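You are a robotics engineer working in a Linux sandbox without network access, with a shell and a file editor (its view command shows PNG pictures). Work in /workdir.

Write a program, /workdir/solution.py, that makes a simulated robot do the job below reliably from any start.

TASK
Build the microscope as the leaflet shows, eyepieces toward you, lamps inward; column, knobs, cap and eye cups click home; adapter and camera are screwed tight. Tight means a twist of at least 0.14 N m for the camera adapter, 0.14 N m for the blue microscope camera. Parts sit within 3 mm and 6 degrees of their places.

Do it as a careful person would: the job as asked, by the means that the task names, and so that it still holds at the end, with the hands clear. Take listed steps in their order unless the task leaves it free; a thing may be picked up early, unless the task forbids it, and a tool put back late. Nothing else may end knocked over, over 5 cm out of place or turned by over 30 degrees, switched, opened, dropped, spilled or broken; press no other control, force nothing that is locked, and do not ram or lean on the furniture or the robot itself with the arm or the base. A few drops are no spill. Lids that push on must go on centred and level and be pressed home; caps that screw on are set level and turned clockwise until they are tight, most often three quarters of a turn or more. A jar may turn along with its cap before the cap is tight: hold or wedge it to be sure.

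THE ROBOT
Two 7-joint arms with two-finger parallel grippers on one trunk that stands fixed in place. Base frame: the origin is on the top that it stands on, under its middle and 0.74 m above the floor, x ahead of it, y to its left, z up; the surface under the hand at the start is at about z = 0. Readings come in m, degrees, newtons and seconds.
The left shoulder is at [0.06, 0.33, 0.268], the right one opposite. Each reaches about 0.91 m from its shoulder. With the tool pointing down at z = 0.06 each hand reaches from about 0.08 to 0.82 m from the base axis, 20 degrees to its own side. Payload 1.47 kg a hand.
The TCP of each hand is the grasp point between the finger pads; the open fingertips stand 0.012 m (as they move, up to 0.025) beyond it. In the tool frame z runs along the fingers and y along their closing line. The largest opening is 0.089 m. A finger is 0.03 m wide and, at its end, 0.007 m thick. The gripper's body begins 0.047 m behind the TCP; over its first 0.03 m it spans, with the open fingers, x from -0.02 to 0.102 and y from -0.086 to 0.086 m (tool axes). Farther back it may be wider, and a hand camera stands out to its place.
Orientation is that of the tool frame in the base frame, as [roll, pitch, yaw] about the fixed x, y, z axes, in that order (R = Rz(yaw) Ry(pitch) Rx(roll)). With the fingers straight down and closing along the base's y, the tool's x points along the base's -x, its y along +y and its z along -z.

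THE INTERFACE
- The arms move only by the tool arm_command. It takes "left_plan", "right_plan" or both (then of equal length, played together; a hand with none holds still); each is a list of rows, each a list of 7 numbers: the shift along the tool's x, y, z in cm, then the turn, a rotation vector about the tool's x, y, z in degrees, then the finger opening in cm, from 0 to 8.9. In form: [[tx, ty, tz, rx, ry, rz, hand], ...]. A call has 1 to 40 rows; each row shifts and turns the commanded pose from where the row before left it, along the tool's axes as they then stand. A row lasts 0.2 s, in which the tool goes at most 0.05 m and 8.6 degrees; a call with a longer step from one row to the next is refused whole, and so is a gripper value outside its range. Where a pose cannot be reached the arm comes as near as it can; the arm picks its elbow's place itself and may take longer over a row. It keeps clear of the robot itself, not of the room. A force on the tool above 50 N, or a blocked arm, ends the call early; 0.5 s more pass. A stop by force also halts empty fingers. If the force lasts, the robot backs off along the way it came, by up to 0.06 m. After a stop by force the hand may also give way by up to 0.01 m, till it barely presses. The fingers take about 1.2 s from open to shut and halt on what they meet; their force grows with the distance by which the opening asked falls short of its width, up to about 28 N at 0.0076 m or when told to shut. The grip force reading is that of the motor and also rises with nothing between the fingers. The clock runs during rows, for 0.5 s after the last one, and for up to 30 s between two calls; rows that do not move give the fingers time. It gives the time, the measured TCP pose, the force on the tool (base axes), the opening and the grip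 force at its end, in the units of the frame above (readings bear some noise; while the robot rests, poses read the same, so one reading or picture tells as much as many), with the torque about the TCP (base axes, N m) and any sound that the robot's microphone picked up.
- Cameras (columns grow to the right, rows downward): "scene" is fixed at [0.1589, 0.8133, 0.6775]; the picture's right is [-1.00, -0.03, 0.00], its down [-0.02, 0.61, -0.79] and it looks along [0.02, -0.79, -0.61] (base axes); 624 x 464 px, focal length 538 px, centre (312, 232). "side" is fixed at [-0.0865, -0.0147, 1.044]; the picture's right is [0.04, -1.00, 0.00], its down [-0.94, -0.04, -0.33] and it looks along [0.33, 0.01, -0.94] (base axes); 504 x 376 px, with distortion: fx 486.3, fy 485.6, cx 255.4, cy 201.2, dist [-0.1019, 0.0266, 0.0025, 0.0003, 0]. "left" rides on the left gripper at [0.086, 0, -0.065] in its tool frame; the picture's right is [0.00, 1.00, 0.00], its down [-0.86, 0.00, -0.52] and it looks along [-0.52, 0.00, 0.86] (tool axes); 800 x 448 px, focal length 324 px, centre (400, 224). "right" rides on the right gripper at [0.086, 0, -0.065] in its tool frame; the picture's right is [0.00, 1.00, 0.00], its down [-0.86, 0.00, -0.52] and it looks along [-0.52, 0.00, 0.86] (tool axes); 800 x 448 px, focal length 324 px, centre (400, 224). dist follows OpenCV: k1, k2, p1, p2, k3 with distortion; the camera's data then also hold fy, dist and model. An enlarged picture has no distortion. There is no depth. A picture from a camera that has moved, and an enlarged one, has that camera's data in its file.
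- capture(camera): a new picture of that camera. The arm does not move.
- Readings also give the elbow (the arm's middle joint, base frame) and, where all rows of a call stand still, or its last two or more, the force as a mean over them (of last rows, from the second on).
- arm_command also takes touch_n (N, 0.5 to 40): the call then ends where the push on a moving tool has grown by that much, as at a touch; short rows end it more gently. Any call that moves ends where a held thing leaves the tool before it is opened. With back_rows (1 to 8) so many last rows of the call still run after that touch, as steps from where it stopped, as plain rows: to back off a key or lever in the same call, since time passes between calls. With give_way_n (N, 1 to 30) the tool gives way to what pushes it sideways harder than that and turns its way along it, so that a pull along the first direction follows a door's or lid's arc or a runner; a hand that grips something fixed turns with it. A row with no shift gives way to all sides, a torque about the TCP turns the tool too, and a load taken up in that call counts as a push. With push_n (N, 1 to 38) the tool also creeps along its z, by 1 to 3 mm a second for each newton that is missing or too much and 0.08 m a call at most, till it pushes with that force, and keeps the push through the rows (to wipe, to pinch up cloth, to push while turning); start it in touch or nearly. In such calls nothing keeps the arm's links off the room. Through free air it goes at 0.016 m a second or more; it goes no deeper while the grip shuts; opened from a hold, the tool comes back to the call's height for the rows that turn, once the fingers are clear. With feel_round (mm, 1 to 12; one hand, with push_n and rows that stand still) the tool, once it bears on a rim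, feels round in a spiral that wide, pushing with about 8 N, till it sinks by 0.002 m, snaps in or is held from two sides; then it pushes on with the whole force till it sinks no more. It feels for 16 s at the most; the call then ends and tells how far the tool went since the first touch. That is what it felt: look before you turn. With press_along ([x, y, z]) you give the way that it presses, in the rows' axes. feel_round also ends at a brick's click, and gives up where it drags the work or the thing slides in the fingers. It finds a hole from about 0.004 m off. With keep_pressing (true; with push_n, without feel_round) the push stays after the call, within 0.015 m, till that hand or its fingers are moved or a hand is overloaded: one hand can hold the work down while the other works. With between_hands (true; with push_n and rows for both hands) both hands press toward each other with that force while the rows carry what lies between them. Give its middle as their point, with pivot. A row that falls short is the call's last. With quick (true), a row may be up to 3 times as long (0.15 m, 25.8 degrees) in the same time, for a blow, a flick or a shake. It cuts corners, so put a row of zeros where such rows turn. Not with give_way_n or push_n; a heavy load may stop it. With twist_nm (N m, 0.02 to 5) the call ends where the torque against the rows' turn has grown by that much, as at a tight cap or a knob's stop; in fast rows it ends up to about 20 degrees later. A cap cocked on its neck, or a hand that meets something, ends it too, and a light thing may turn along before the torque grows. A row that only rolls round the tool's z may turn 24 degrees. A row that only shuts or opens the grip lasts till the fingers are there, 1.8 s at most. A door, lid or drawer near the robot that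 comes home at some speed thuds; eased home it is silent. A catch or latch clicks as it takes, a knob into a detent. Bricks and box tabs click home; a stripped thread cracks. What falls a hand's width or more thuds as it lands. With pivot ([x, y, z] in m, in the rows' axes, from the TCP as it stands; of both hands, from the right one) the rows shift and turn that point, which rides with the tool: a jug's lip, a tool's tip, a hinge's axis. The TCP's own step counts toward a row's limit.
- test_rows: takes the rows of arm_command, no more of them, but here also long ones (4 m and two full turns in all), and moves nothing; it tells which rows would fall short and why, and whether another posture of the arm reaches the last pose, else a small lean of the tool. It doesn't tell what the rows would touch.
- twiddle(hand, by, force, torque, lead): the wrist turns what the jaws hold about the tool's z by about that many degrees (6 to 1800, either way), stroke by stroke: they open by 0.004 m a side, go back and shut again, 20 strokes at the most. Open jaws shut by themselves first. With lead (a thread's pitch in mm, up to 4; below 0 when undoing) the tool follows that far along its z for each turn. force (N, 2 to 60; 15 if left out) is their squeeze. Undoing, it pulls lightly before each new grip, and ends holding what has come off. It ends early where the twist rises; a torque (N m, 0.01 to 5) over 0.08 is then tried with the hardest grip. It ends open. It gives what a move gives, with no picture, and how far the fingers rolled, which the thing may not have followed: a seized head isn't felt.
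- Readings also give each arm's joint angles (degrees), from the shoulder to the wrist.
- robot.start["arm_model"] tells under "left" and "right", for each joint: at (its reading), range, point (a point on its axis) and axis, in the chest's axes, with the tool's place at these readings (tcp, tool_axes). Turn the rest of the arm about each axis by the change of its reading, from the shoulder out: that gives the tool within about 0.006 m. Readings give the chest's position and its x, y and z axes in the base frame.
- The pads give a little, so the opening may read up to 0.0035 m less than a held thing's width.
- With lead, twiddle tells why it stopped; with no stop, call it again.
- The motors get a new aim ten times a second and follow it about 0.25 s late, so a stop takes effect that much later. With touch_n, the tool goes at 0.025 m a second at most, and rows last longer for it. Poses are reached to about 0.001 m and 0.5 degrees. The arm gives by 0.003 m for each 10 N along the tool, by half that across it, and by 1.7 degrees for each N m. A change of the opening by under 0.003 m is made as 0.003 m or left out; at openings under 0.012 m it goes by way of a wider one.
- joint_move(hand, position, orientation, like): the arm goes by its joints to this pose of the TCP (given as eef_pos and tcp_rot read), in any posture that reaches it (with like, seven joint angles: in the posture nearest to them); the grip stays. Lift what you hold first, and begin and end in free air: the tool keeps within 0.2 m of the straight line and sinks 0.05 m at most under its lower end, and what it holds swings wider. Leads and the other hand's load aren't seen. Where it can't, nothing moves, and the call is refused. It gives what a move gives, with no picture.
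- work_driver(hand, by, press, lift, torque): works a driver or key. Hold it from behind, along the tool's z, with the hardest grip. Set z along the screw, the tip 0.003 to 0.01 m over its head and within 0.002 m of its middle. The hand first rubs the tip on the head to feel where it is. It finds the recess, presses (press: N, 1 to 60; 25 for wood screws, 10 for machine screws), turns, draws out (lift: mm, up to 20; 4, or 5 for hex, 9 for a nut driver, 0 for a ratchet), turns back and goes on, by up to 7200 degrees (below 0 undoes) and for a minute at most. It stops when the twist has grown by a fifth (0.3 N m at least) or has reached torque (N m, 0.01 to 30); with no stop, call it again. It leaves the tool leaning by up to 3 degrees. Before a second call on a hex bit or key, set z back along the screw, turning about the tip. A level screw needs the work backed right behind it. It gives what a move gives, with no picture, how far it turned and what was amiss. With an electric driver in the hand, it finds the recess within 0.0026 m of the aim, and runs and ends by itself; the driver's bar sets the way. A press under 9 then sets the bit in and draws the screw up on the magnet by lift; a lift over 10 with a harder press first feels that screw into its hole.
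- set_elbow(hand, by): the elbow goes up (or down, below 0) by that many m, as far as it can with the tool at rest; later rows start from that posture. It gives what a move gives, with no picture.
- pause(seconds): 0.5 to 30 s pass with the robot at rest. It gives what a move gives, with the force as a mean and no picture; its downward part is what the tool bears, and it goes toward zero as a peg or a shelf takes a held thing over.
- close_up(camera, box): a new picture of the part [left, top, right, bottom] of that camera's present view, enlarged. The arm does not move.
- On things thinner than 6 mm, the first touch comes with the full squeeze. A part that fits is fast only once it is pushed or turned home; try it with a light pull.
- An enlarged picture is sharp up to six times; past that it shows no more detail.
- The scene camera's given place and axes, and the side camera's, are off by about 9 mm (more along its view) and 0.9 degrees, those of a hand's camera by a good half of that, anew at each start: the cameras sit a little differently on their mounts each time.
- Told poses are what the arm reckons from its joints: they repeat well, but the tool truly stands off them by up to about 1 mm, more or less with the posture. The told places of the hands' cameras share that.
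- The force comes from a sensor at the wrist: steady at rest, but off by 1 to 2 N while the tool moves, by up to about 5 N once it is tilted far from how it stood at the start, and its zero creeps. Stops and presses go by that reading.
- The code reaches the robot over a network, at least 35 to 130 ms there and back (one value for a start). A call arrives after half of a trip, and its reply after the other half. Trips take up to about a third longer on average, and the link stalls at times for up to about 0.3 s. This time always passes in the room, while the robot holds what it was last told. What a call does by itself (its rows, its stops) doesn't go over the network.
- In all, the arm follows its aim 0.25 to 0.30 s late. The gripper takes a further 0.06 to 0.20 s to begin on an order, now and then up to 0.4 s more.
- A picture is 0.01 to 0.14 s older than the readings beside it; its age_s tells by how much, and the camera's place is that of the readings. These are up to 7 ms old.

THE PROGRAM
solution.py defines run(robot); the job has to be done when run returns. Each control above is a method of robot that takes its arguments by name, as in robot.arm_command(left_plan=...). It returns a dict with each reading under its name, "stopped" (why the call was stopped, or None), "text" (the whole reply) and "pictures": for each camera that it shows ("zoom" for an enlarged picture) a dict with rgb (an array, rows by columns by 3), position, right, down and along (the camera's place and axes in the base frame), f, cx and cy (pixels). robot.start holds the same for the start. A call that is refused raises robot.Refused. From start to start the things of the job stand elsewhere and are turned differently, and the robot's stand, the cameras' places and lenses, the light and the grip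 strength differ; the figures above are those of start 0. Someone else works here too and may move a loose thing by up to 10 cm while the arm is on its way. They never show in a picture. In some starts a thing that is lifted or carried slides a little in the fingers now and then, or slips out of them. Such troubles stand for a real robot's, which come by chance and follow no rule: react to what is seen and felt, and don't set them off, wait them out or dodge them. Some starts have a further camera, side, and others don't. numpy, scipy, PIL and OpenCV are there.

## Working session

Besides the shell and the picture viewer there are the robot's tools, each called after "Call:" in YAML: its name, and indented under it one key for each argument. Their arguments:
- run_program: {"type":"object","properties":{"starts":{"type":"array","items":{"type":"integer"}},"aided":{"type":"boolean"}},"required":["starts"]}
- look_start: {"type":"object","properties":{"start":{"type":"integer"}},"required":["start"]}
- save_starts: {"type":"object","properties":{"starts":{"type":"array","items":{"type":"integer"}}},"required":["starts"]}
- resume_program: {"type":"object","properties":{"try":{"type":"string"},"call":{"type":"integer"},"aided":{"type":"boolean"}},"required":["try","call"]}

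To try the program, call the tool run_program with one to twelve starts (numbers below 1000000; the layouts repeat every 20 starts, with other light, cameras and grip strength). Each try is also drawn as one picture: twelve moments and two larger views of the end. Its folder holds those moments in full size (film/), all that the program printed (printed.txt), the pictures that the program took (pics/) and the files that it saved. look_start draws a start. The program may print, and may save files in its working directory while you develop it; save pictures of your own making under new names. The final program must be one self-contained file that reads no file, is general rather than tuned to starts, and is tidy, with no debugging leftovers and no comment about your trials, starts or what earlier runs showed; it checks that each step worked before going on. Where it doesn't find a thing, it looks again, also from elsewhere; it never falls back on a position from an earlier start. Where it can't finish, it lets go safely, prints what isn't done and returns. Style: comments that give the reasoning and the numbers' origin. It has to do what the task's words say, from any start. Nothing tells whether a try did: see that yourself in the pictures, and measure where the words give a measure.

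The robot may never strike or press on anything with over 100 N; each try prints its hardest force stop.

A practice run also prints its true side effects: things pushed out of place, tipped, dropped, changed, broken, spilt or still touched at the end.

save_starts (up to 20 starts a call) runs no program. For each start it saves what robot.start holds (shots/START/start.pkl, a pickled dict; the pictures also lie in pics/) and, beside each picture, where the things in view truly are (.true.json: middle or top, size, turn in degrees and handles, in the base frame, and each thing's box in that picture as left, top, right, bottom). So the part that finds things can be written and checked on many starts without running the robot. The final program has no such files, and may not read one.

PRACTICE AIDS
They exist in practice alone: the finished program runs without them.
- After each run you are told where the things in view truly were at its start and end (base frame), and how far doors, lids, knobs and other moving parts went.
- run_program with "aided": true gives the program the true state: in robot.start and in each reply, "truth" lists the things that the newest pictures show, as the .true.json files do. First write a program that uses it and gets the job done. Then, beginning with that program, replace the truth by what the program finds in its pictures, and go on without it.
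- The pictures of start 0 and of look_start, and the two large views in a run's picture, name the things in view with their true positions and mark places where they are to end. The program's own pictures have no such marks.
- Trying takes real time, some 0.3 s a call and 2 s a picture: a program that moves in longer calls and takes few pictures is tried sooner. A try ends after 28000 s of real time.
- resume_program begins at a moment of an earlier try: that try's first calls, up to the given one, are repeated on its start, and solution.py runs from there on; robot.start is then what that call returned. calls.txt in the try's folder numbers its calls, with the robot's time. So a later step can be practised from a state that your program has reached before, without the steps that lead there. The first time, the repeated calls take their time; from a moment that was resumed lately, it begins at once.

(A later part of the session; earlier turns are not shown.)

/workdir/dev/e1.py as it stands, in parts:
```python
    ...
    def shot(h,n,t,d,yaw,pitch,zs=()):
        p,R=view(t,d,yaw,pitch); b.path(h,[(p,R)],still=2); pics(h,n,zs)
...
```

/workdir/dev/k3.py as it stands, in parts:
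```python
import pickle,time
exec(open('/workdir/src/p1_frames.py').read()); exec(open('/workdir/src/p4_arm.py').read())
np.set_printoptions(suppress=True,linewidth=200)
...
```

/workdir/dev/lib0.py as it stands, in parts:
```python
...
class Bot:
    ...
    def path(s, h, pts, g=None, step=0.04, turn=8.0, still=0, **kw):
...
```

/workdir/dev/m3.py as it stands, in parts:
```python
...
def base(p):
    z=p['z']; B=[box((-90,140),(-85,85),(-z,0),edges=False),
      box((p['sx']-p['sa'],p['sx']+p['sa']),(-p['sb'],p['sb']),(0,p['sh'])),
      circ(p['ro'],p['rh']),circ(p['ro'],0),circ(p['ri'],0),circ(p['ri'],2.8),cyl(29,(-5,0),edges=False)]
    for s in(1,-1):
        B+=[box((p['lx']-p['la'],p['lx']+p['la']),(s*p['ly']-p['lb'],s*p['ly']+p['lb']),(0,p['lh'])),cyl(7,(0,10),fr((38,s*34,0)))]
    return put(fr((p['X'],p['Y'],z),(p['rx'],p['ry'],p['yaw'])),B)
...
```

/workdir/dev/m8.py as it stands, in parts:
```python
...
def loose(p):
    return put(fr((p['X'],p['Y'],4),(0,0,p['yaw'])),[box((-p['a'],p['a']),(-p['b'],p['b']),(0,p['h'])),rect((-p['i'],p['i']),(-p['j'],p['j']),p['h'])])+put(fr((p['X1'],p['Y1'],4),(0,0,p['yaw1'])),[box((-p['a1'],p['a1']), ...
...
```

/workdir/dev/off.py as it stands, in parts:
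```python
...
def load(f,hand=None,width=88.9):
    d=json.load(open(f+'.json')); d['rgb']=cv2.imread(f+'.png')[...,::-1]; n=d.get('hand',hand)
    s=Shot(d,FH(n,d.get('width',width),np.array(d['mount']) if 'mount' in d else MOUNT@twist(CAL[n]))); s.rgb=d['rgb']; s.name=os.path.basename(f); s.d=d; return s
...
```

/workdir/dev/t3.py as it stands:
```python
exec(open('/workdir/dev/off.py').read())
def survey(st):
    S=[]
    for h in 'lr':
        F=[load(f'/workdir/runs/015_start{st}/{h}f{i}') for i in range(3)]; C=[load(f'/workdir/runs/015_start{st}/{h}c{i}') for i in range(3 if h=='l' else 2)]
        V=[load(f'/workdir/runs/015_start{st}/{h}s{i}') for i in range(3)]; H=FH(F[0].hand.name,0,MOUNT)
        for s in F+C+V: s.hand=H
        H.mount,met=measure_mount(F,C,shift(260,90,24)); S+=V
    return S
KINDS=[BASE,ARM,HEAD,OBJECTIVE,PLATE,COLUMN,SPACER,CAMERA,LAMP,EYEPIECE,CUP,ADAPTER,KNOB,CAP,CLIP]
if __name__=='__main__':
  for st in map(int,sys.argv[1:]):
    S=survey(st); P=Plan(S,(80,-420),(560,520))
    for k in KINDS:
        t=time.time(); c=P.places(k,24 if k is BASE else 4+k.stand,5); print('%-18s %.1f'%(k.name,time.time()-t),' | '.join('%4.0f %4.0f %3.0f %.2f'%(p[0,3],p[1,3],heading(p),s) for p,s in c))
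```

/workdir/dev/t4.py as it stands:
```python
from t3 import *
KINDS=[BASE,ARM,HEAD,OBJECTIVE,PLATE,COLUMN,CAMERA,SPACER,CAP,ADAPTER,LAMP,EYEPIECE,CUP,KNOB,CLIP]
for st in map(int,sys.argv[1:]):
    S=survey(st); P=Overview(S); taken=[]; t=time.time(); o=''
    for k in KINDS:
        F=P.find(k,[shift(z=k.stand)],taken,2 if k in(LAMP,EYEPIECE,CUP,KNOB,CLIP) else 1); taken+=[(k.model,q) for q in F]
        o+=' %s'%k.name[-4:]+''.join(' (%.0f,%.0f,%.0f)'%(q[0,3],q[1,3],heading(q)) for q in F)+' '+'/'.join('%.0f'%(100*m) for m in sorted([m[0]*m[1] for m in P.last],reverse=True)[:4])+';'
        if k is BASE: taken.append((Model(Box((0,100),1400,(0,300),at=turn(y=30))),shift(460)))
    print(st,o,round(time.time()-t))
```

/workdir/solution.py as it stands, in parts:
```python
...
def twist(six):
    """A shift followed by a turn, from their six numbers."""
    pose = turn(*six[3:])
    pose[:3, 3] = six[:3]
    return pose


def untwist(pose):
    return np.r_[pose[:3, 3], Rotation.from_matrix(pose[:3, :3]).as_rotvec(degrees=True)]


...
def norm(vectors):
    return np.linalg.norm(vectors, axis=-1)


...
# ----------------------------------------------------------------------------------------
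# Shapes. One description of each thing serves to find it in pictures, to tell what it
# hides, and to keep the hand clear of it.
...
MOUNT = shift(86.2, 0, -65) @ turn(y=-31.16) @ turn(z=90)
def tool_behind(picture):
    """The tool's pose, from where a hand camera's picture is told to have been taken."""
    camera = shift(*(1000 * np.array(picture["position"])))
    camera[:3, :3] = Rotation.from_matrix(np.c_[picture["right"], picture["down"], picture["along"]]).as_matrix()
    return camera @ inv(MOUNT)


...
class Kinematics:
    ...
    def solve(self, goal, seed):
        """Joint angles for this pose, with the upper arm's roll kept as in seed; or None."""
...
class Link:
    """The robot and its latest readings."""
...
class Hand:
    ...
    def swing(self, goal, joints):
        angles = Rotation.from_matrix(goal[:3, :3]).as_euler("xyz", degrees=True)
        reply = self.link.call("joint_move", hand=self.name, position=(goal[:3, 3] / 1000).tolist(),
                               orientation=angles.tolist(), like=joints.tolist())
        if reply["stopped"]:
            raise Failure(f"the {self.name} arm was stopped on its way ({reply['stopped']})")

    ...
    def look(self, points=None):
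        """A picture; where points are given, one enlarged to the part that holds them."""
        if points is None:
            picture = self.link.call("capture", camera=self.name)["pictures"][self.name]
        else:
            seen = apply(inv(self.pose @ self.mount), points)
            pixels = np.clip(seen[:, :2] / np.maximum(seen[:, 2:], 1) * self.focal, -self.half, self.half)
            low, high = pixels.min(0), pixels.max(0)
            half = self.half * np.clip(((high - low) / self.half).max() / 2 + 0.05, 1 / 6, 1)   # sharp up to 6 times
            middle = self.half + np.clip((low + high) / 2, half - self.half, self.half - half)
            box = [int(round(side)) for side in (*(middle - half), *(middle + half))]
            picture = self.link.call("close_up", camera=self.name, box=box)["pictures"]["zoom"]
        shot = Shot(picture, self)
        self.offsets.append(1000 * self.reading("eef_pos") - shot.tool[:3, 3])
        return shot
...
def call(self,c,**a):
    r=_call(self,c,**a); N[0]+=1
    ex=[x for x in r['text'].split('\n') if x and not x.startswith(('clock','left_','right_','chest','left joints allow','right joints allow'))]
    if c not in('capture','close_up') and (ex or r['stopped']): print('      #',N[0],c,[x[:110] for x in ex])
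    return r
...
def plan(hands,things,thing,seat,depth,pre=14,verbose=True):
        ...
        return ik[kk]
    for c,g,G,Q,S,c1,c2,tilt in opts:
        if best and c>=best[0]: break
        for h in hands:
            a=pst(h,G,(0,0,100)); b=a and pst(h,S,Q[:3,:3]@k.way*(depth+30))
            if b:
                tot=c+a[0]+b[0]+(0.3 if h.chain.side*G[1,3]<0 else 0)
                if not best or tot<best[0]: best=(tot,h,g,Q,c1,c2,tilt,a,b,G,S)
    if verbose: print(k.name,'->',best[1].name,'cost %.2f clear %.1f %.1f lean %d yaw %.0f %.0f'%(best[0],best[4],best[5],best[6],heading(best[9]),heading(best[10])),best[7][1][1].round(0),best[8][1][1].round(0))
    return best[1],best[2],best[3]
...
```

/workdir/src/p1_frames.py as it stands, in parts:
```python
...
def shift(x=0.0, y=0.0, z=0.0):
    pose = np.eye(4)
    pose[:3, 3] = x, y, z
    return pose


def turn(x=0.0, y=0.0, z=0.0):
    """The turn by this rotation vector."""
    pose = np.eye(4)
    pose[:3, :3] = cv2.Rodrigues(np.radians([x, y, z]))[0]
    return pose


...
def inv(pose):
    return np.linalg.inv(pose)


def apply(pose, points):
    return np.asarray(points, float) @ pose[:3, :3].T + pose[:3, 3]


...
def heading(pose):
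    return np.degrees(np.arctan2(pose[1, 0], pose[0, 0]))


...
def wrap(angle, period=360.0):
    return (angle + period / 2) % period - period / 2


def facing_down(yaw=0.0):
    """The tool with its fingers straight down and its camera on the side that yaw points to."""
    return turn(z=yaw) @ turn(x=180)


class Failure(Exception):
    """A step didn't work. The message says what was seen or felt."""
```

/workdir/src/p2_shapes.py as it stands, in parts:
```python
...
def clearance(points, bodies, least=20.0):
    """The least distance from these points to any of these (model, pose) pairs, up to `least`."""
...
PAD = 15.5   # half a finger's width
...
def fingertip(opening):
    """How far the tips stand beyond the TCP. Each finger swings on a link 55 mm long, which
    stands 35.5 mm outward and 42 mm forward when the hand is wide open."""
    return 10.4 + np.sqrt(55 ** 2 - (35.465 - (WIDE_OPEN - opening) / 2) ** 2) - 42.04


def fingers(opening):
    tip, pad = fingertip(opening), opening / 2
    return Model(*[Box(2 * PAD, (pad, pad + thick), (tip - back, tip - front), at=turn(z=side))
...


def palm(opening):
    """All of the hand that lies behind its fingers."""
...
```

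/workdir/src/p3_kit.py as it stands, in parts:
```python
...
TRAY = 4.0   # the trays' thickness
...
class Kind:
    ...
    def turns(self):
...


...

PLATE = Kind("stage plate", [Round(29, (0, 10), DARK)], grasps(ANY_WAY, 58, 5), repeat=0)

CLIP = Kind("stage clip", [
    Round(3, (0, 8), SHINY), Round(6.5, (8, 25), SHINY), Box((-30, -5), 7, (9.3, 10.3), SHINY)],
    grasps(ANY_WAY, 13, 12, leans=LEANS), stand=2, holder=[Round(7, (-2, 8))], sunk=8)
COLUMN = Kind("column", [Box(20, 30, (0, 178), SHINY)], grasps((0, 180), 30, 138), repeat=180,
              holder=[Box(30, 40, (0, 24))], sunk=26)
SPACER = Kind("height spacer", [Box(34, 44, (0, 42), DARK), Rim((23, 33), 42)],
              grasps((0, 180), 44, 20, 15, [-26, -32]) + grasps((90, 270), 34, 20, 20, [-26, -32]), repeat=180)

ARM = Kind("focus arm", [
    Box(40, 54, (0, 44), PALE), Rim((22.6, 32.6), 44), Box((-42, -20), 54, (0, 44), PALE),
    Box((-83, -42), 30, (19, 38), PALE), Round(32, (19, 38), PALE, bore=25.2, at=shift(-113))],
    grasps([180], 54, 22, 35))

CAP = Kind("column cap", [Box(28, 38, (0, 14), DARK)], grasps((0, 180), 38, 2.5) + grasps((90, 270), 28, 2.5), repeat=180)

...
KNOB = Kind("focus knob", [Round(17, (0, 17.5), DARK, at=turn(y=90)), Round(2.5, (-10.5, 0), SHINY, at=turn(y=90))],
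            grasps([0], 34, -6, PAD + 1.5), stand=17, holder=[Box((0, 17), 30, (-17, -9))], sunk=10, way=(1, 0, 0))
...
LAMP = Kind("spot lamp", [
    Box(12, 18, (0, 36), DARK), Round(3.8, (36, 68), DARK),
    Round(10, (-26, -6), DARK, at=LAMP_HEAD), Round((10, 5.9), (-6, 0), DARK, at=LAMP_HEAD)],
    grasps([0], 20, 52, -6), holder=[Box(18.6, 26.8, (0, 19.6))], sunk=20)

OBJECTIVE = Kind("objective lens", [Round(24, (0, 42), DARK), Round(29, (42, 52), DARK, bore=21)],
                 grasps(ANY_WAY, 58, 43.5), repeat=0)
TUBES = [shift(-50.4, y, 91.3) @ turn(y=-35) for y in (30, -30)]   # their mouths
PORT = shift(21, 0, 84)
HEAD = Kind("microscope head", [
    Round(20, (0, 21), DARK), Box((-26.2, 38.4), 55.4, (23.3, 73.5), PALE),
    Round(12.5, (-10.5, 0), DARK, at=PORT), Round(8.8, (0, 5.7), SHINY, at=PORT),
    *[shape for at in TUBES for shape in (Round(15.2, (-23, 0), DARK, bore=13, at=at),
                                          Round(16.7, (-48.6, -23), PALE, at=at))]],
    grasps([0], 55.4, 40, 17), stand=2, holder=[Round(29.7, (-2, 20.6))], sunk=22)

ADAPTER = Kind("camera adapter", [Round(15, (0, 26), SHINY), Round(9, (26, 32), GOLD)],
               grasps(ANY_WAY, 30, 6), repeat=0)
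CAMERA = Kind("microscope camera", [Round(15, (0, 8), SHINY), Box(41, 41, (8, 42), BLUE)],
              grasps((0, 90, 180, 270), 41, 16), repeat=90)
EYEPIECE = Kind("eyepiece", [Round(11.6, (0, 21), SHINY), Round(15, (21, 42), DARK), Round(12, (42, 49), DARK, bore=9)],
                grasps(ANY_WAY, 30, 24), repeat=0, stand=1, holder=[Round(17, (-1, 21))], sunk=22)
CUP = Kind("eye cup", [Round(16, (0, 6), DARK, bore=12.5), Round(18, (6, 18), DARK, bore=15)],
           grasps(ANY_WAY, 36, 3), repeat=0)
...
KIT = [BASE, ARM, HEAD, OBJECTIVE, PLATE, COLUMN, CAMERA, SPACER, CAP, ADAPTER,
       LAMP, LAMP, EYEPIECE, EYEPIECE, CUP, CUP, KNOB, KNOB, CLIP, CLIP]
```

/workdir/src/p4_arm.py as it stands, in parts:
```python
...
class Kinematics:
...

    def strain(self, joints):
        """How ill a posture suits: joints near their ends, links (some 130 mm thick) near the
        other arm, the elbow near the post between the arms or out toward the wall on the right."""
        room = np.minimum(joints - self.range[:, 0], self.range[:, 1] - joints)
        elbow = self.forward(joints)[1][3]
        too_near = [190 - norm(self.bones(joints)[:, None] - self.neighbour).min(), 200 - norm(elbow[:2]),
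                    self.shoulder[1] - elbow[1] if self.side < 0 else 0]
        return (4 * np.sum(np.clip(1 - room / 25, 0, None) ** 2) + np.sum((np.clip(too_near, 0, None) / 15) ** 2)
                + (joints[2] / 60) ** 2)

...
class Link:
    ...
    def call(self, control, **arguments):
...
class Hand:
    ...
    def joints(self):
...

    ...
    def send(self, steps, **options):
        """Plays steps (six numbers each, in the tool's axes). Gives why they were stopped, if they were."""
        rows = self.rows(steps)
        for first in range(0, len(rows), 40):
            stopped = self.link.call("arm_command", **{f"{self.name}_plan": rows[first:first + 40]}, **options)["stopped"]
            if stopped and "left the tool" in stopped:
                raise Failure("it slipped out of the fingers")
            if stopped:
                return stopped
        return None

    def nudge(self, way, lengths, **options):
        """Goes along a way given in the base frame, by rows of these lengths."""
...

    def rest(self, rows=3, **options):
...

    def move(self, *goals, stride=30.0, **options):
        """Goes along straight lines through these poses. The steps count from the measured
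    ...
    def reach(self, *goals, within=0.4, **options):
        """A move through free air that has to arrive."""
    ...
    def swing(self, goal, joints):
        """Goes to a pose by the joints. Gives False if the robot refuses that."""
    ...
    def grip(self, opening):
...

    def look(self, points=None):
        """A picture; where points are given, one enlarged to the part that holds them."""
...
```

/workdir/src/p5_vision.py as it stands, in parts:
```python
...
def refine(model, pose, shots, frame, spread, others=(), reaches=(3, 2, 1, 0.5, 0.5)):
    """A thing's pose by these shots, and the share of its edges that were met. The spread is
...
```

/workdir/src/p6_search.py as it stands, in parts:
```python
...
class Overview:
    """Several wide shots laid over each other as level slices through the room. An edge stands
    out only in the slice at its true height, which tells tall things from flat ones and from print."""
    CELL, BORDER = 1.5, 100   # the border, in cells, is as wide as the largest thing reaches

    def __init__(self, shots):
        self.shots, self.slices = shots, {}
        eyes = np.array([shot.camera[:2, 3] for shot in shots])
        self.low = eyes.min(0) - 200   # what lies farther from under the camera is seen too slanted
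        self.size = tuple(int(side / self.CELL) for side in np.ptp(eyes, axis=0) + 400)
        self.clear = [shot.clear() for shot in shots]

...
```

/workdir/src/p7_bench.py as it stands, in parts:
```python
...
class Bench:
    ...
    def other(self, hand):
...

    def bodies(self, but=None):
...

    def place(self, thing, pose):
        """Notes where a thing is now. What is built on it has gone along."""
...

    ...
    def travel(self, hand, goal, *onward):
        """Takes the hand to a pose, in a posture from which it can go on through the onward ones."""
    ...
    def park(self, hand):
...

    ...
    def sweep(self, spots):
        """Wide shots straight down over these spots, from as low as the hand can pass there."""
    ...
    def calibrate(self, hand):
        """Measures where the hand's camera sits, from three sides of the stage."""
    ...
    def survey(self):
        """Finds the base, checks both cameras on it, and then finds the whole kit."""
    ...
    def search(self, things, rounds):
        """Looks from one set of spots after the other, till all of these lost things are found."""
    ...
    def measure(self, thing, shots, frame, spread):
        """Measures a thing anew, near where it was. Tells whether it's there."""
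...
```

```bash
cd /workdir; sed -i 's/CELL, BORDER = 1.5, 100 /CELL, BORDER = 1.5, 115 /' src/p6_search.py
cat > src/p8_job.py <<'E'


# ----------------------------------------------------------------------------------------
# The job.
# ----------------------------------------------------------------------------------------

RESTS, CLICKS, SCREWS, WAITS = range(4)   # how a part is made fast; a knob waits for its fellow


class Seat:
    """Where a part belongs: `at` in the frame of what it's `on`. It goes in by `depth`."""

    def __init__(self, name, kind, on, at, depth, finish=RESTS):
        self.name, self.kind, self.on, self.at, self.depth, self.finish = name, kind, on, at, depth, finish


SIDES = (("right", -1), ("left", 1))
STEPS = [
    Seat("stage plate", PLATE, "base", shift(), 4),
    *[Seat(f"{side} clip", CLIP, "base", shift(38, 34 * y, 2) @ turn(z=35 * y), 8) for side, y in SIDES],
    Seat("column", COLUMN, "base", shift(113), 26, CLICKS),
    Seat("spacer", SPACER, "column", shift(z=26), 152),
    Seat("focus arm", ARM, "column", shift(z=68), 110),
    *[Seat(f"{side} knob", KNOB, "focus arm", shift(-29.6, 28 * y, 22.4) @ turn(z=90 * y), 9.5, WAITS)
      for side, y in SIDES[::-1]],
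    Seat("column cap", CAP, "column", shift(z=170), 8, CLICKS),
    *[Seat(f"{side} lamp", LAMP, "base", shift(-6, 68 * y) @ turn(z=90 * y), 18) for side, y in SIDES[::-1]],
    Seat("objective", OBJECTIVE, "focus arm", shift(-113, 0, 1), 42),
    Seat("head", HEAD, "objective", shift(z=29), 23),
    Seat("camera adapter", ADAPTER, "head", PORT, 6, SCREWS),
    Seat("camera", CAMERA, "camera adapter", shift(z=26), 6, SCREWS),
    *[Seat(f"{side} eyepiece", EYEPIECE, "head", tube @ shift(z=-21), 21) for (side, _), tube in zip(SIDES[::-1], TUBES)],
    *[Seat(f"{side} eye cup", CUP, f"{side} eyepiece", shift(z=42), 7, CLICKS) for side, _ in SIDES[::-1]],
]

SPARE = 14   # the fingers open this much wider than what they take
TIGHT = 0.14


class Job(Bench):
    def __init__(self, robot):
        super().__init__(robot)
        self.built = {"base": self.base}
        self.busy = self.hands[0]   # the hand that isn't parked
        self.taken_from = None

    def home(self, seat):
        """The pose of a seat, as its parent was last seen."""
        return self.built[seat.on].pose @ seat.at

    # --- Choosing a grasp ---

    def choose(self, parts, seat):
        """Which of these parts to take, with which hand and grasp, and how to turn it in its seat:
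        the choice with most room at both ends, the easiest postures and the least change of hands."""
        kind, options, known = seat.kind, [], {}
        bulk = {width: (np.vstack([fingers(width + SPARE).skin(5), fingers(width).skin(5)]), palm(width + SPARE).skin(10))
                for width in {grasp.width for grasp in kind.grasps}}

        def once(work, label, tool, *more):
            key = label, *np.round(tool[:3].ravel(), 1)
            if key not in known:
                known[key] = work(tool, *more)
            return known[key]

        def crowding(tool, part, pose, width):
            tips, back = bulk[width]
            room = min(clearance(apply(shift(*(pose[:3, 2] * rise)) @ tool, np.vstack([tips, back])), self.bodies(part))
                       for rise in (0, 40))
            room = min(room, clearance(apply(tool, back), [(kind.model, pose)]), apply(tool, back)[:, 2].min() - TRAY)
            return max(0, (10 - room) / 3) ** 2 + 50 * (room < 0)

        def posture(tool, hand, approach):
            return hand.chain.posture([shift(*approach) @ tool, tool])

        for part, grasp, angle in itertools.product(parts, kind.grasps, kind.turns()):
            pose = self.home(seat) @ turn(z=angle)
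            start, end = part.pose @ grasp.tool, pose @ grasp.tool
            cost = (once(crowding, "start", start, part, part.pose, grasp.width)
                    + once(crowding, "end", end, part, pose, grasp.width)
                    + (grasp.lean / 10) ** 2 + 0.3 * (wrap(heading(start) - heading(end)) / 180) ** 2)
            options.append((cost, part, grasp, angle, start, end))

        best = (np.inf,)
        outward = self.home(seat)[:3, :3] @ (kind.way * (seat.depth + 20) + (0, 0, 70))
        for cost, part, grasp, angle, start, end in sorted(options, key=lambda option: option[0]):
            for hand in self.hands if cost < best[0] else ():
                first = once(posture, hand.name + " start", start, hand, (0, 0, 100))
                last = first and once(posture, hand.name + " end", end, hand, outward)
                if last:
                    total = cost + first[0] + last[0] + 0.3 * (hand.chain.side * start[1, 3] < 0) + 0.5 * (hand is not self.busy)
                    if seat.finish == SCREWS:   # the first stroke should be a long one
                        total += 8 * (1 - hand.chain.stroke(last[1][-1]) / 350) ** 2
                    if total < best[0]:
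                        best = total, part, hand, grasp, angle
        if best[0] >= 50:
            raise Failure("there's no room to take it or to set it in")
        return best[1:]

    # --- Taking a part ---

    def sees(self, part, shots):
        """Measures a part that stands loose. In a holder it may lean a little."""
        tilt = 0.7 if part.kind.holder else 0.05
        return self.measure(part, shots, shift(*part.pose[:3, 3]), (3, 3, 0.7, tilt, tilt, 4))

    def lose(self, thing, place):
        """Searches for a thing that isn't where it was: nearby first, and then everywhere."""
        thing.pose = None
        nearby = np.clip(place[:2] + np.array([(40, -70), (-40, 0), (40, 70)]), (230, -300), (400, 450))
        self.search([thing], [nearby, SWEEP, SWEEP + 40])

    def take(self, seat):
        """Takes a part for this seat. It's looked at from above and again between the fingers,
        since someone may have moved it meanwhile. Gives the turn chosen for it in the seat."""
        parts = [thing for thing in self.things if thing.kind is seat.kind and thing.parent is None]
        for _ in range(6):
            part, hand, grasp, angle = self.choose(parts, seat)
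            self.park(self.other(hand))
            self.busy = hand
            hand.grip(grasp.width + SPARE)
            planned, skin = part.pose, part.kind.model.skin(10)
            self.travel(hand, shift(z=70) @ part.pose @ grasp.tool, part.pose @ grasp.tool)
            shots = [hand.look(apply(part.pose, skin))]
            if self.sees(part, shots):
                above = hand.pose
                stopped = hand.move(shift(z=55) @ part.pose @ grasp.tool, part.pose @ grasp.tool, stride=5, touch_n=6)
                shots.append(hand.look(apply(part.pose, skin)))
                if not stopped and self.sees(part, shots[1:]) and self.sees(part, shots):
                    break
                hand.reach(shift(z=above[2, 3] - hand.pose[2, 3]) @ hand.pose, within=8)
            self.lose(part, planned[:3, 3])
        else:
            raise Failure("it's never where it was seen")

        hand.reach(part.pose @ grasp.tool, stride=2)
        hand.grip(0)
        hand.part, hand.hold, self.taken_from, part.pose = part, inv(grasp.tool), part.pose, None
        if abs(hand.width - grasp.width + 1) > 4:
            raise Failure(f"the fingers closed to {hand.width:.0f} mm instead of {grasp.width:.0f}")
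        if hand.nudge((0, 0, 1), [4] * (part.kind.sunk // 4 + 2), touch_n=25):
            raise Failure("it doesn't come away")
        return angle

    def check_hold(self, hand, shot):
        """Measures how the part lies between the pads, where it can only slide and swing."""
        model, pose = hand.part.kind.model, shot.tool @ hand.hold
        best, met = refine(model, pose, [shot], shot.tool, (0.4, 0.3, 0.4, 0.2, 0.5, 0.2), reaches=(2, 1, 0.5, 0.5))
        for slid in (0, 4, 8):
            guess = shift(z=-slid) @ pose
            found, found_met = refine(model, guess, [shot], shot.tool, (2, 0.3, 3, 0.3, 6, 0.3))
            if found_met > met + 0.1:
                best, met = found, found_met
        hand.hold = inv(shot.tool) @ best
        return met

    # --- Setting it in ---

    def sees_parent(self, seat, shots):
        """Measures what the seat is on. The base lies flat, but the stand bends under its load."""
        parent = self.built[seat.on]
        mouth = self.home(seat) @ shift(*(seat.kind.way * seat.depth))
        spread = (3, 3, 0.7, 0.1, 0.1, 1) if parent is self.base else (2, 2, 1, 0.7, 0.7, 0.7)
        return self.measure(parent, shots, shift(*mouth[:3, 3]), spread)

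    def put(self, hand, seat, angle):
        """Carries the part to its seat, sets it in, makes it fast and lets go of it."""
        part, kind = hand.part, seat.kind

        def tool(out, up=0):
            return self.home(seat) @ turn(z=angle) @ shift(*(kind.way * out + (0, 0, up))) @ inv(hand.hold)

        def about_mouth():
            return apply(self.home(seat), kind.way * seat.depth + 40 * np.array([*np.eye(3), *-np.eye(3)]))

        # The steep view from far tells where the seat is, and the slanted one from near how high.
        self.travel(hand, tool(seat.depth + 20, 70), tool(0))
        shots = [hand.look(about_mouth())]
        if not self.sees_parent(seat, shots):
            raise Failure(f"the {seat.on} isn't where it was")
        hand.reach(tool(seat.depth + 20, 40), tool(seat.depth + 18), within=2, stride=5, touch_n=6)
        shots.append(hand.look([*about_mouth(), *apply(hand.pose @ hand.hold, kind.model.skin(10))]))
        self.sees_parent(seat, shots)
        self.check_hold(hand, shots[-1])
        hand.reach(tool(seat.depth + 4), stride=2, touch_n=5)

        heard = len(self.link.sounds)
        way = self.home(seat)[:3, :3] @ kind.way
        if seat.finish == SCREWS:
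            self.screw(hand, seat, way)
        else:
            self.slide_in(hand, seat, way)
        if seat.finish == CLICKS:
            self.click(hand, -way, heard)

        pose = hand.pose @ hand.hold
        hand.grip(hand.width + SPARE - 2)
        hand.part, part.pose, part.parent, self.built[seat.name] = None, pose, self.built[seat.on], part
        hand.reach(shift(*(self.home(seat)[:3, 2] * max(70, seat.depth))) @ hand.pose, within=8)
        self.confirm(hand, seat)

    def short_of_home(self, hand, seat, way):
        return ((hand.pose @ hand.hold)[:3, 3] - self.home(seat)[:3, 3]) @ way

    def slide_in(self, hand, seat, way):
        """Lowers the part till it bears, and feels round where that is too early. The arm follows
        a quarter of a second late, so it creeps wherever a touch is to be expected."""
        slack = 1.8 if seat.finish == RESTS else 3.5   # what clicks stands proud till it's pressed
        for touch in (5, 8, 10):
            out, rows = self.short_of_home(hand, seat, way), []
            while out > -5:
                rows.append(4 if 9 < out < seat.depth - 4 else 1)
                out -= rows[-1]
            hand.nudge(-way, rows, touch_n=touch if seat.finish != WAITS else 5)
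            out = self.short_of_home(hand, seat, way)
            if out < slack:
                return
            if out > seat.depth - 4:
                hand.rest(push_n=8, feel_round=4, press_along=(hand.pose[:3, :3].T @ -way).tolist())
        raise Failure(f"it sticks {out:.0f} mm short of home")

    def clicked(self, since):
        return [sound for sound in self.link.sounds[since:] if sound != "thud"][-1:] == ["snap"]

    def click(self, hand, way, since):
        """Presses harder and harder till it's heard to click. After each stop the hand eases off by itself."""
        for force in (12, 20, 26, 34):
            if self.clicked(since):
                return
            hand.nudge(way, [0.5] * int(2 * (3 + 0.45 * force)), touch_n=force)
        if not self.clicked(since):
            raise Failure("it doesn't click")

    def screw(self, hand, seat, way):
        """Sets the part on its thread and turns it, stroke by stroke, till it's tight."""
        hand.nudge(-way, [1] * 14, touch_n=4)
        for _ in range(5):
            stroke = hand.chain.stroke(hand.joints) - 10
            count = int(stroke / 8)
            if hand.send([(0, 0, 0, 0, 0, 8)] * count, push_n=5, twist_nm=TIGHT + 0.08):
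                return
            width, back = hand.width, 90 * int((hand.chain.stroke(-hand.joints) - 10) / 90)
            hand.nudge(way, [0.5] * 3)
            hand.grip(1.42 * width + 8)   # clear of a square's corners
            hand.send([(0, 0, 0, 0, 0, -22.5)] * int(back / 22.5) + [np.zeros(6)] * 2)
            hand.grip(0)
        raise Failure("it doesn't get tight")

    def confirm(self, hand, seat):
        """Looks whether the part sits in its seat now that the fingers are off it."""
        part = self.built[seat.name]
        shots = [hand.look(apply(part.pose, part.kind.model.skin(10)))]
        self.measure(part, shots, part.pose, (1, 1, 1, 0.7, 0.7, 1))

    def press_knobs(self):
        """Presses both knobs home at once. Pressed from one side, the base would slide away, so
        each hand's shut fingers lean on one knob's face and the two pushes are kept alike."""
        knobs = [self.built[f"{hand.name} knob"] for hand in self.hands]

        def tool(knob, out, up=0):
            return (knob.pose @ shift(17.5 + out, 0, up) @ facing_down() @ turn(y=-30)
                    @ shift(PAD, 0, -fingertip(0)))

        for hand, knob in sorted(zip(self.hands, knobs), key=lambda pair: pair[0] is not self.busy):
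            hand.grip(0)
            self.travel(hand, tool(knob, 50, 40), tool(knob, 0))
        for hand, knob in zip(self.hands, knobs):
            hand.reach(tool(knob, 8), within=1)
            hand.nudge(-knob.pose[:3, 0], [1] * 12, touch_n=2)
        heard, ways = len(self.link.sounds), [-knob.pose[:3, 0] for knob in knobs]
        for _ in range(20):
            pushes = np.array([-hand.force @ way for hand, way in zip(self.hands, ways)])
            if self.link.sounds[heard:].count("snap") - self.link.sounds[heard:].count("pop") >= 2 or pushes.max() > 36:
                break
            steps = 0.8 + np.clip(0.15 * (pushes[::-1] - pushes), -0.8, 0.8)
            self.link.call("arm_command", **{
                f"{hand.name}_plan": hand.rows([np.r_[hand.pose[:3, :3].T @ way * step, 0, 0, 0], np.zeros(6), np.zeros(6)])
                for hand, way, step in zip(self.hands, ways, steps)})
        self.link.call("arm_command", **{
            f"{hand.name}_plan": hand.rows([np.r_[hand.pose[:3, :3].T @ way * -step, 0, 0, 0] for step in [2] * 6 + [10] * 3])
            for hand, way in zip(self.hands, ways)})

    def do(self, seat):
        angle = self.take(seat)
        self.put(self.busy, seat, angle)
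        if seat.name == "right knob":
            self.press_knobs()


def run(robot):
    job = Job(robot)
    job.survey()
    for seat in STEPS:
        job.do(seat)
    job.park(job.busy)
E
python3 - <<'E'
s=open('/workdir/src/p4_arm.py').read()
s=s.replace('''    def strain(self, joints):''','''    def stroke(self, joints):
        """How far the last joint can still turn the tool clockwise."""
        return self.range[6, 1] - joints[6] * np.sign(self.axes[6] @ self.tool[:3, 2])

    def strain(self, joints):''')
open('/workdir/src/p4_arm.py','w').write(s)
E
cd dev; python3 t4.py 0 3 14 & python3 t4.py 1 8 18; wait
```

```text
0  base (261,90,0) 65/24/17/17;  arm (402,313,-0) 56/20/17/14; head (391,-177,0) 50/22/22/21; lens (381,-55,0) 61/14/12/11; late (201,268,0) 56/15/12/12; lumn (370,401,2) 55/25/24/23; mera (338,-263,-2) 68; acer (273,239,-0) 60/16/14/13;  cap (348,223,7) 68/22/20/19; pter (316,-82,0) 61/26/26/19; lamp (272,-214,92) (272,-148,91) 53/51/28/27; iece (199,-147,0) (199,-213,0) 40/37/19/15;  cup (209,-272,0) (266,-288,0) 38/36/19/16; knob (257,-60,-89) (190,-78,89) 54/49/36/23; clip (215,335,0) (215,389,-1) 73/71/43/40; 30
3  base (262,91,-0) 70/15/15/14;  arm (404,315,-0) 53/19/16/15; head (392,-178,-0) 51/23/22/21; lens (391,-73,0) 59/11/9/9; late (204,264,0) 72/21/13/11; lumn (371,402,2) 48/24/17/16; mera (337,-274,17) 72/9; acer (309,235,167) 63/11/11/10;  cap (376,232,169) 76/26/22/21; pter (314,-83,0) 63/26/18/17; lamp (273,-149,90) (273,-214,90) 54/49/33/24; iece (199,-214,0) (199,-148,0) 35/35/22/18;  cup (199,-293,0) (261,-280,0) 42/38/23/18; knob (190,-78,90) (257,-61,-90) 52/50/24/23; clip (216,336,-0) (216,391,-2) 76/65/48/46; 32
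14  base (261,90,0) 57/16/15/15;  arm (401,314,-0) 47/15/11/11; head (392,-177,0) 47/23/22/21; lens (384,-66,0) 59/12/10/10; late (198,256,0) 53/18/10/9; lumn (368,402,0) 57/27/26/23; mera (388,-286,1) 53; acer (311,231,170) 54/17/13/11;  cap (384,236,22) 52/26/25/19; pter (319,-79,0) 65/25/21/20; lamp (273,-148,91) (273,-214,89) 55/51/31/30; iece (199,-147,0) (199,-213,0) 43/33/19/17;  cup (215,-267,0) (282,-280,0) 40/34/23/16; knob (257,-60,-89) (190,-78,88) 52/46/37/34; clip (214,334,0) (213,389,-1) 74/69/46/46; 40
1  base (260,91,-0) 53/15/14/13;  arm (402,314,-0) 49/17/16/13; head (391,-176,0) 47/24/24/17; lens (381,-49,0) 53/9/9/8; late (211,249,0) 57/14/10/10; lumn (370,402,1) 49/22/18/14; mera (362,-266,71) 51; acer (283,239,15) 58/14/12/11;  cap (364,222,-2) 71/23/21/17; pter (313,-47,0) 60/19/18/17; lamp (273,-147,89) (273,-213,88) 49/48/29/28; iece (199,-213,0) (198,-147,0) 34/34/19/18;  cup (217,-287,0) (297,-283,0) 44/39/19/16; knob (256,-60,-89) (189,-77,89) 49/45/32/14; clip (215,336,0) (215,390,-1) 70/67/39/35; 30
8  base (260,90,-0) 49/21/14/14;  arm (402,315,-0) 43/16/14/13; head (390,-178,0) 46/21/20/20; lens (388,-77,0) 53/10/9/9; late (211,249,0) 66/20/9/9; lumn (370,403,1) 54/22/21/20; mera (389,-281,-3) 54; acer (297,225,5) 52/14/11/11;  cap (374,245,22) 57/24/19/19; pter (320,-74,0) 54/19/15/14; lamp (272,-215,91) (271,-149,91) 46/45/24/22; iece (197,-214,0) (198,-148,0) 34/33/15/13;  cup (201,-278,0) (291,-287,0) 35/32/16/15; knob (255,-61,-88) (188,-78,88) 45/43/23/16; clip (215,336,1) (214,391,-2) 70/57/47/42; 34
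18  base (261,90,0) 64/15/14/13;  arm (403,314,-0) 57/20/18/15; head (392,-178,-0) 46/26/18/18; lens (381,-57,0) 56/11/11/11; late (206,250,0) 67/14/14/10; lumn (371,402,1) 57/20/18/15; mera (345,-278,5) 63; acer (273,231,15) 63/17/12/11;  cap (374,232,-4) 71/23/20/17; pter (320,-70,0) 58/26/22/16; lamp (273,-214,91) (274,-148,88) 52/51/30/27; iece (199,-147,0) (199,-213,0) 39/39/20/16;  cup (213,-280,0) (271,-293,0) 42/37/19/18; knob (257,-61,-89) (191,-78,89) 50/47/31/20; clip (215,390,-1) (215,335,-0) 72/67/42/41; 37
```

```bash
cd /workdir; df -h . | tail -1; du -sh runs; ls runs/015_start1/pics | head -8; head -8 runs/015_start1/calls.txt; cat > dev/w.py <<'E'


# ---- dev wrapper ----
import pickle, time, base64, traceback
np.set_printoptions(suppress=True,linewidth=250,precision=1)
class D: n=0; step='survey'; job=None; meta={}; f=None
def log(*a):
    if D.f is None: D.f=open('log.txt','w')
    print(D.n,*a,file=D.f,flush=True)
KINDS={k.name:k for k in KIT}
_call=Link.call
def call(self,c,**a):
    try: r=_call(self,c,**a)
    except Failure as e: D.n+=1; log('REFUSED',str(e)[:200]); raise
    D.n+=1
    if c in('capture','close_up'): return r
    ex=[x[:90] for x in r['text'].split('\n') if x and not x.startswith(('clock','left_','right_','chest','left joints allow','right joints allow','head pan'))]
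    ex=['TOUCH' if 'force on the tool changed' in x else x for x in ex]
    for h in D.job.hands:
        if a.get('hand')==h.name or h.name+'_plan' in a:
            o={k:v for k,v in a.items() if not k.endswith('_plan') and k not in('hand','position','orientation','like','press_along')}
            log('  ',h.name[0],'swing' if c=='joint_move' else len(a.get(h.name+'_plan',[])),o or '','t%.0f'%r['clock'],'p',h.pose[:3,3],'y%.0f'%heading(h.pose),'F',h.force,'M',r[h.name+'_moment'],'w%.1f'%h.width,'q' if c=='joint_move' or 'push_n' in a else '',h.joints.round().astype(int) if c=='joint_move' or 'push_n' in a else '',ex or '')
    return r
Link.call=call
_look=Hand.look
def look(self,points=None):
    s=_look(self,points); s.n=D.n; J=D.job
    D.meta[D.n]=dict(step=D.step,hand=self.name,width=self.width,mount=self.mount,held=self.part and (self.part.kind.name,self.hold),things=[(t.kind.name,t.pose) for t in J.things if t.pose is not None],fits=[])
    return s
Hand.look=look
_measure=Bench.measure; _refine=refine
def refine(*a,**k):
    r=_refine(*a,**k); D.mets.append(r[1]); return r
D.mets=[]
def measure(self,thing,shots,frame,spread,*a,**k):
    p=thing.pose; D.mets=[]; ok=_measure(self,thing,shots,frame,spread,*a,**k)
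    log('SEE',thing.kind.name,[s.n for s in shots],ok,'met',np.round(D.mets,2).tolist(),'moved',untwist(inv(frame)@thing.pose@inv(p)@frame),'at',untwist(thing.pose))
    for s in shots: D.meta.get(s.n,{'fits':[]})['fits'].append((thing.kind.name,thing.pose))
    return ok
Bench.measure=measure
_ch=Job.check_hold
def check_hold(self,hand,shot):
    p=hand.hold; D.mets=[]; r=_ch(self,hand,shot); log('HOLD',shot.n,np.round(D.mets,2).tolist(),'moved',untwist(hand.hold@inv(p))); D.meta[shot.n]['fits'].append((hand.part.kind.name,shot.tool@hand.hold)); return r
Job.check_hold=check_hold
_soh=Job.short_of_home
def short_of_home(self,hand,seat,way):
    r=_soh(self,hand,seat,way); log('   out %.1f'%r,'off',(inv(self.home(seat))@hand.pose@hand.hold)[:3,3]); return r
Job.short_of_home=short_of_home
_choose=Job.choose
def choose(self,*a):
    t=time.process_time(); r=_choose(self,*a); log('CHOSE',r[1].name,'lean',r[2].lean,'w',r[2].width,'yaw %.0f'%heading(r[0].pose@r[2].tool),'turn',r[3],'%.1fs'%(time.process_time()-t)); return r
Job.choose=choose
_find=Overview.find
def find(self,kind,*a,**k):
    r=_find(self,kind,*a,**k); log('FIND',kind.name,[untwist(p) for p in r],[(round(float(m[0]),2),round(float(m[1]),2)) for m in sorted(self.last,key=lambda m:-m[0]*m[1])[:3]]); return r
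Overview.find=find
_mm=measure_mount
def measure_mount(*a):
    r=_mm(*a); log('MOUNT',untwist(inv(MOUNT)@r[0]).round(2).tolist(),round(r[1],2)); return r
def save(J,tag):
    ix=lambda t:None if t is None else [x is t for x in J.things].index(True)
    hs={id(k.holder):k.name for k in KIT if k.holder}
    S=dict(n=D.n,static=D.static,things=[(t.pose,ix(t.parent)) for t in J.things],holders=[(hs[id(m)],p) for m,p in J.fixtures if id(m) in hs],
           hands=[(h.mount,h.opening,h.offsets[-9:],ix(h.part),h.hold) for h in J.hands],built={k:ix(v) for k,v in J.built.items()},busy=J.hands.index(J.busy),sounds=J.link.sounds,clock=J.link.readings['clock'])
    pickle.dump(S,open(f'state_{tag}.pkl','wb')); pickle.dump(D.meta,open('meta.pkl','wb'))
def restore(robot,S):
    for k,v in S['static'].items():
        if k=='pictures' or k not in robot.start: robot.start[k]=v
    D.static=S['static']; J=D.job=Job(robot); D.n=S['n']; T=lambda i:None if i is None else J.things[i]
    for t,(p,i) in zip(J.things,S['things']): t.pose,t.parent=p,T(i)
    J.fixtures=[b for b in J.fixtures if b is not UNSEEN]+[(LEAFLET,shift(460))]+[(KINDS[n].holder,p) for n,p in S['holders']]
    for h,(m,o,off,i,hold) in zip(J.hands,S['hands']): h.mount,h.opening,h.offsets,h.part,h.hold=m,o,off,T(i),hold
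    J.built={k:T(i) for k,i in S['built'].items()}; J.busy=J.hands[S['busy']]; J.link.sounds=S['sounds']
    log('resumed at clock',S['clock'],robot.start['clock']); return J
def begin(robot):
    if RESUME: return restore(robot,pickle.loads(base64.b64decode(RESUME)))
    D.static={k:v for k,v in robot.start.items() if k not in('pictures','text','truth')}; D.static['pictures']={h:{k:robot.start['pictures'][h][k] for k in('f','cx','cy')} for h in('left','right')}
    J=D.job=Job(robot); J.survey(); return J
def run(robot):
    t0=time.time()
    try:
        J=begin(robot)
        if ORBIT: save(J,0); return orbit(J)
        for i,seat in enumerate(STEPS[:UNTIL]):
            if seat.name in J.built: continue
            D.step=seat.name; save(J,i); log('=====',i,seat.name,'real %.0f'%(time.time()-t0)); J.do(seat)
        save(J,'end'); J.park(J.busy); print('done',J.link.sounds)
    except Exception as e:
        log(traceback.format_exc()); print('FAILED',D.step,repr(e)[:200])
    finally:
        pickle.dump(D.meta,open('meta.pkl','wb'))
def orbit(J):
    for h,c,kinds in((J.hands[0],(300,310),(ARM,COLUMN,SPACER,CAP,CLIP,PLATE)),(J.hands[1],(300,-170),(HEAD,OBJECTIVE,CAMERA,ADAPTER,LAMP,EYEPIECE,CUP,KNOB))):
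        J.park(J.other(h))
        for yaw in(90,30,-30,-90,-150,150):
            eye=np.r_[c+np.array([np.cos(np.radians(yaw)),np.sin(np.radians(yaw))])*(150,190),250]
            for dz in(0,40,80):
                T=shift(*eye)@shift(z=dz)@facing_down(yaw)@shift(-86,0,65); p=h.chain.posture([T])
                if p and p[0]<8 and clearance(apply(T,J.bulk(h)),J.bodies(),25)>=25: break
            else: continue
            try: J.travel(h,T)
            except Failure as e: log(e); continue
            for k in kinds:
                for t in [t for t in J.things if t.kind is k][:2 if k is KNOB else 1]:
                    D.step=k.name; P=apply(t.pose,k.model.skin(10)); q=apply(inv(h.pose@h.mount),P.mean(0))
                    if (np.abs(q[:2]/q[2]*h.focal)<h.half).all(): s=h.look(P); D.meta[s.n]['fits'].append((k.name,t.pose))
E
cat > dev/b.py <<'E'
"""build the dev solution: b.py [orbit] [until=N] [resume=runs/xxx/state_3.pkl]"""
import sys,glob,base64,pickle,py_compile,os
o=dict(a.split('=') if '=' in a else (a,1) for a in sys.argv[1:])
s=''.join(open(f).read() for f in sorted(glob.glob('/workdir/src/p*.py')))
r=base64.b64encode(open(o['resume'],'rb').read()).decode() if 'resume' in o else None
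if r: S=pickle.load(open(o['resume'],'rb')); print('resume call',S['n'],'clock',S['clock']); print([l for l in open(os.path.dirname(o['resume'])+'/calls.txt') if l.startswith('%d '%S['n'])])
s+=open('/workdir/dev/w.py').read()+f"\nRESUME={r!r}\nORBIT={'orbit' in o}\nUNTIL={o.get('until',99)}\n"
if 'extra' in o: s+=open(o['extra']).read()
open('/workdir/solution.py','w').write(s); py_compile.compile('/workdir/solution.py',doraise=True); os.system('date')
E
python3 dev/b.py orbit
cat > dev/mock.py <<'E'
"""kinematic mock: runs the job's motion logic with perfect vision"""
import sys,os,pickle
os.makedirs('/tmp/mock',exist_ok=True); os.chdir('/tmp/mock')
exec(open('/workdir/solution.py').read())
st=int(sys.argv[1]); start=pickle.load(open(f'/workdir/shots/{st}/start.pkl','rb'))
import json
class R:
    class Refused(Exception): pass
    def __init__(s):
        s.start=start; s.r={k:v for k,v in start.items() if k!='pictures'}; s.T={}
    def H(s,n): return [h for h in D.job.hands if h.name==n][0]
    def set(s,n,T,q):
        s.r[n+'_eef_pos']=(T[:3,3]/1000).tolist(); s.r[n+'_tcp_rot']=Rotation.from_matrix(T[:3,:3]).as_euler('xyz',degrees=True).tolist(); s.r[n+'_joint angles']=q.tolist()
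    def out(s,dt,**k): s.r['clock']+=dt; return {**s.r,'stopped':None,'text':'','heard':None,**k}
    def joint_move(s,hand,position,orientation,like):
        T=shift(*(1000*np.array(position))); T[:3,:3]=Rotation.from_euler('xyz',orientation,degrees=True).as_matrix(); s.set(hand,T,np.array(like)); return s.out(3.5)
    def arm_command(s,**a):
        k={}; n=0
        for h in D.job.hands:
            rows=a.get(h.name+'_plan')
            if not rows: continue
            T=h.pose; q=h.joints; n=len(rows); seat=[x for x in STEPS if x.name==D.step]
            for r in rows:
                assert norm(r[:3])<=5 and (norm(r[3:6])<=8.6 or (norm(r[:5])==0 and abs(r[5])<=24)),r
                T2=T@twist(np.r_[np.array(r[:3])*10,r[3:6]])
                if h.part and seat and a.get('touch_n'):
                    Hm=D.job.home(seat[0]); p=(inv(Hm)@T2@h.hold)[:3,3]
                    if norm(p)<6 and p@seat[0].kind.way<-.3: k['stopped']='touch'; k['heard']='snap' if seat[0].finish==CLICKS else None; break
                T=T2; q2=h.chain.solve(T,q)
                if q2 is None: log('MOCK unreachable',q); 
                else: q=q2
            if a.get('twist_nm'): s.tw=getattr(s,'tw',0)+1; k['stopped']='twist' if s.tw%2==0 else None
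            s.set(h.name,T,q); w=rows[-1][6]*10
            if w==0 and getattr(s,'gw',0): w=s.gw
            s.r[h.name+'_gripper_width']=w/1000
        return s.out(1+.2*n,**k)
rob=R()
class FS:
    n=0
    def __init__(s,h): s.tool=h.pose
Hand.look=lambda h,points=None: FS(h)
Bench.measure=lambda *a,**k: True
Job.check_hold=lambda *a: 1
_c2=Job.choose
def ch(self,*a):
    r=_c2(self,*a); rob.gw=r[2].width; return r
Job.choose=ch
_pk=Job.press_knobs
def pk(self): rob.gw=0; _pk(self)
Job.press_knobs=pk
def survey(J):
    J.sweep(SWEEP); J.base.pose=shift(260,90,24); J.fixtures.append((LEAFLET,shift(460)))
    global measure_mount
    measure_mount=lambda *a:(MOUNT,1)
    for h in J.hands[::-1]: J.calibrate(h)
    J.fixtures=[b for b in J.fixtures if b is not UNSEEN]
    P={0:[(403.7,314,0),(391,-178,0),(381,-56,0),(199,269,0),(370,402,0),(338,-263,0),(272,239,0),(348,223,7),(315,-82,0),(209,-272,0),(266,-288,0)],
       1:[(403.7,314,0),(391,-178,0),(381,-49,0),(211,249,0),(370,402,0),(362,-266,71),(283,239,15),(364,222,-2),(313,-47,0),(217,-287,0),(297,-283,0)],
       3:[(403.7,314,0),(391,-178,0),(391,-73,0),(204,264,0),(370,402,0),(337,-274,17),(309,235,167),(376,232,169),(314,-83,0),(199,-293,0),(261,-280,0)],
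       8:[(403.7,314,0),(391,-178,0),(388,-77,0),(211,249,0),(370,402,0),(389,-281,-3),(297,225,5),(374,245,22),(320,-74,0),(201,-278,0),(291,-287,0)]}[st]
    P=P[:9]+[(272,-148,90),(272,-214,90),(198,-148,0),(198,-214,0)]+P[9:]+[(190,-78,90),(256,-61,-90),(215,335,0),(215,390,0)]
    for t,p in zip(J.things[1:],P): t.pose=shift(p[0],p[1],t.kind.stand)@turn(z=p[2])
    J.fixtures+=[(t.kind.holder,t.pose) for t in J.things if t.kind.holder]
Job.survey=survey
run(rob); print(rob.r['clock'],D.n)
E
python3 dev/mock.py 0; grep -v "^[0-9]* *[lr] [0-9]" /tmp/mock/log.txt | cut -c1-200 | tail -40
```

```text
/dev/vda        252G  2.1G   80G   3% /
505M	runs
000_left.json
000_left.png
000_right.json
000_right.png
000_scene.json
000_scene.png
000_side.json
000_side.png
1 4.1 s joint_move
2 10.5 s joint_move
3 10.5 s capture
4 12.3 s arm_command
5 12.4 s capture
6 14.2 s arm_command
7 14.2 s capture
8 15.9 s joint_move
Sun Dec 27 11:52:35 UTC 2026
FAILED focus arm KeyError(0)
70.20000000000002 24
1    r swing  t4 p [ 430. -360.  400.] y0 F [0. 0. 0.] M [0.0, 0.0, 0.0] w88.9 q [ -5 -19   0 108   0  91  -5] 
2    l swing  t7 p [340.  359.9 279.8] y90 F [0. 0. 0.] M [0.0, 0.0, 0.0] w88.9 q [ 18 -36   0 143 -30  84 115] 
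3    l swing  t10 p [270.  269.9 279.8] y90 F [0. 0. 0.] M [0.0, 0.0, 0.0] w88.9 q [ 43 -38   0 143 -23  97 134] 
4    l swing  t14 p [340.  179.9 279.8] y90 F [0. 0. 0.] M [0.0, 0.0, 0.0] w88.9 q [ 45 -15   0 125 -21  93 138] 
5    l swing  t18 p [270.   79.9 279.8] y90 F [0. 0. 0.] M [0.0, 0.0, 0.0] w88.9 q [ 61  -7   0 116 -15  98 153] 
6    l swing  t21 p [300. 620. 350.] y50 F [0. 0. 0.] M [0.0, 0.0, 0.0] w88.9 q [-50 -20   0 117   0  83   0] 
7    r swing  t24 p [330.   40.1 279.8] y-90 F [0. 0. 0.] M [0.0, 0.0, 0.0] w88.9 q [ 62  20   0  83 -15 105 152] 
8    r swing  t28 p [270.  -49.9 279.8] y-90 F [0. 0. 0.] M [0.0, 0.0, 0.0] w88.9 q [ 63  -2   0 111 -14  99 154] 
9    r swing  t32 p [ 340.  -139.9  279.8] y-90 F [0. 0. 0.] M [0.0, 0.0, 0.0] w88.9 q [ 49  -9   0 119 -20  94 142] 
10    r swing  t35 p [ 270.  -229.9  279.8] y-90 F [0. 0. 0.] M [0.0, 0.0, 0.0] w88.9 q [ -5 -45  40 140  -1  91 113] 
12    r swing  t40 p [290.  90. 249.] y-60 F [0. 0. 0.] M [0.0, 0.0, 0.0] w20.0 q [ 61   1   0 112   0  67 121] 
14    r swing  t44 p [290.  90. 249.] y50 F [0. 0. 0.] M [0.0, 0.0, 0.0] w50.0 q [ 61   1   0 112   0  67  11] 
16    r swing  t49 p [290.  90. 249.] y160 F [0. 0. 0.] M [0.0, 0.0, 0.0] w88.9 q [ 61   1   0 112   0  67 -99] 
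17    r swing  t53 p [ 430. -360.  400.] y0 F [0. 0. 0.] M [0.0, 0.0, 0.0] w88.9 q [ -5 -19   0 108   0  91  -5] 
19    l swing  t57 p [290.  90. 249.] y-160 F [0. 0. 0.] M [0.0, 0.0, 0.0] w20.0 q [  46  -28    0  140    0   68 -114] 
21    l swing  t62 p [290.  90. 249.] y-50 F [0. 0. 0.] M [0.0, 0.0, 0.0] w50.0 q [ 46 -28   0 140   0  68  -4] 
23    l swing  t67 p [290.  90. 249.] y60 F [0. 0. 0.] M [0.0, 0.0, 0.0] w88.9 q [ 46 -28   0 140   0  68 106] 
24    l swing  t70 p [300. 414. 225.] y90 F [0. 0. 0.] M [0.0, 0.0, 0.0] w88.9 q [-19 -45   0 154   0  71  71] 
24 Traceback (most recent call last):
  File "<string>", line 1449, in run
  File "<string>", line 1472, in orbit
KeyError: 0
```

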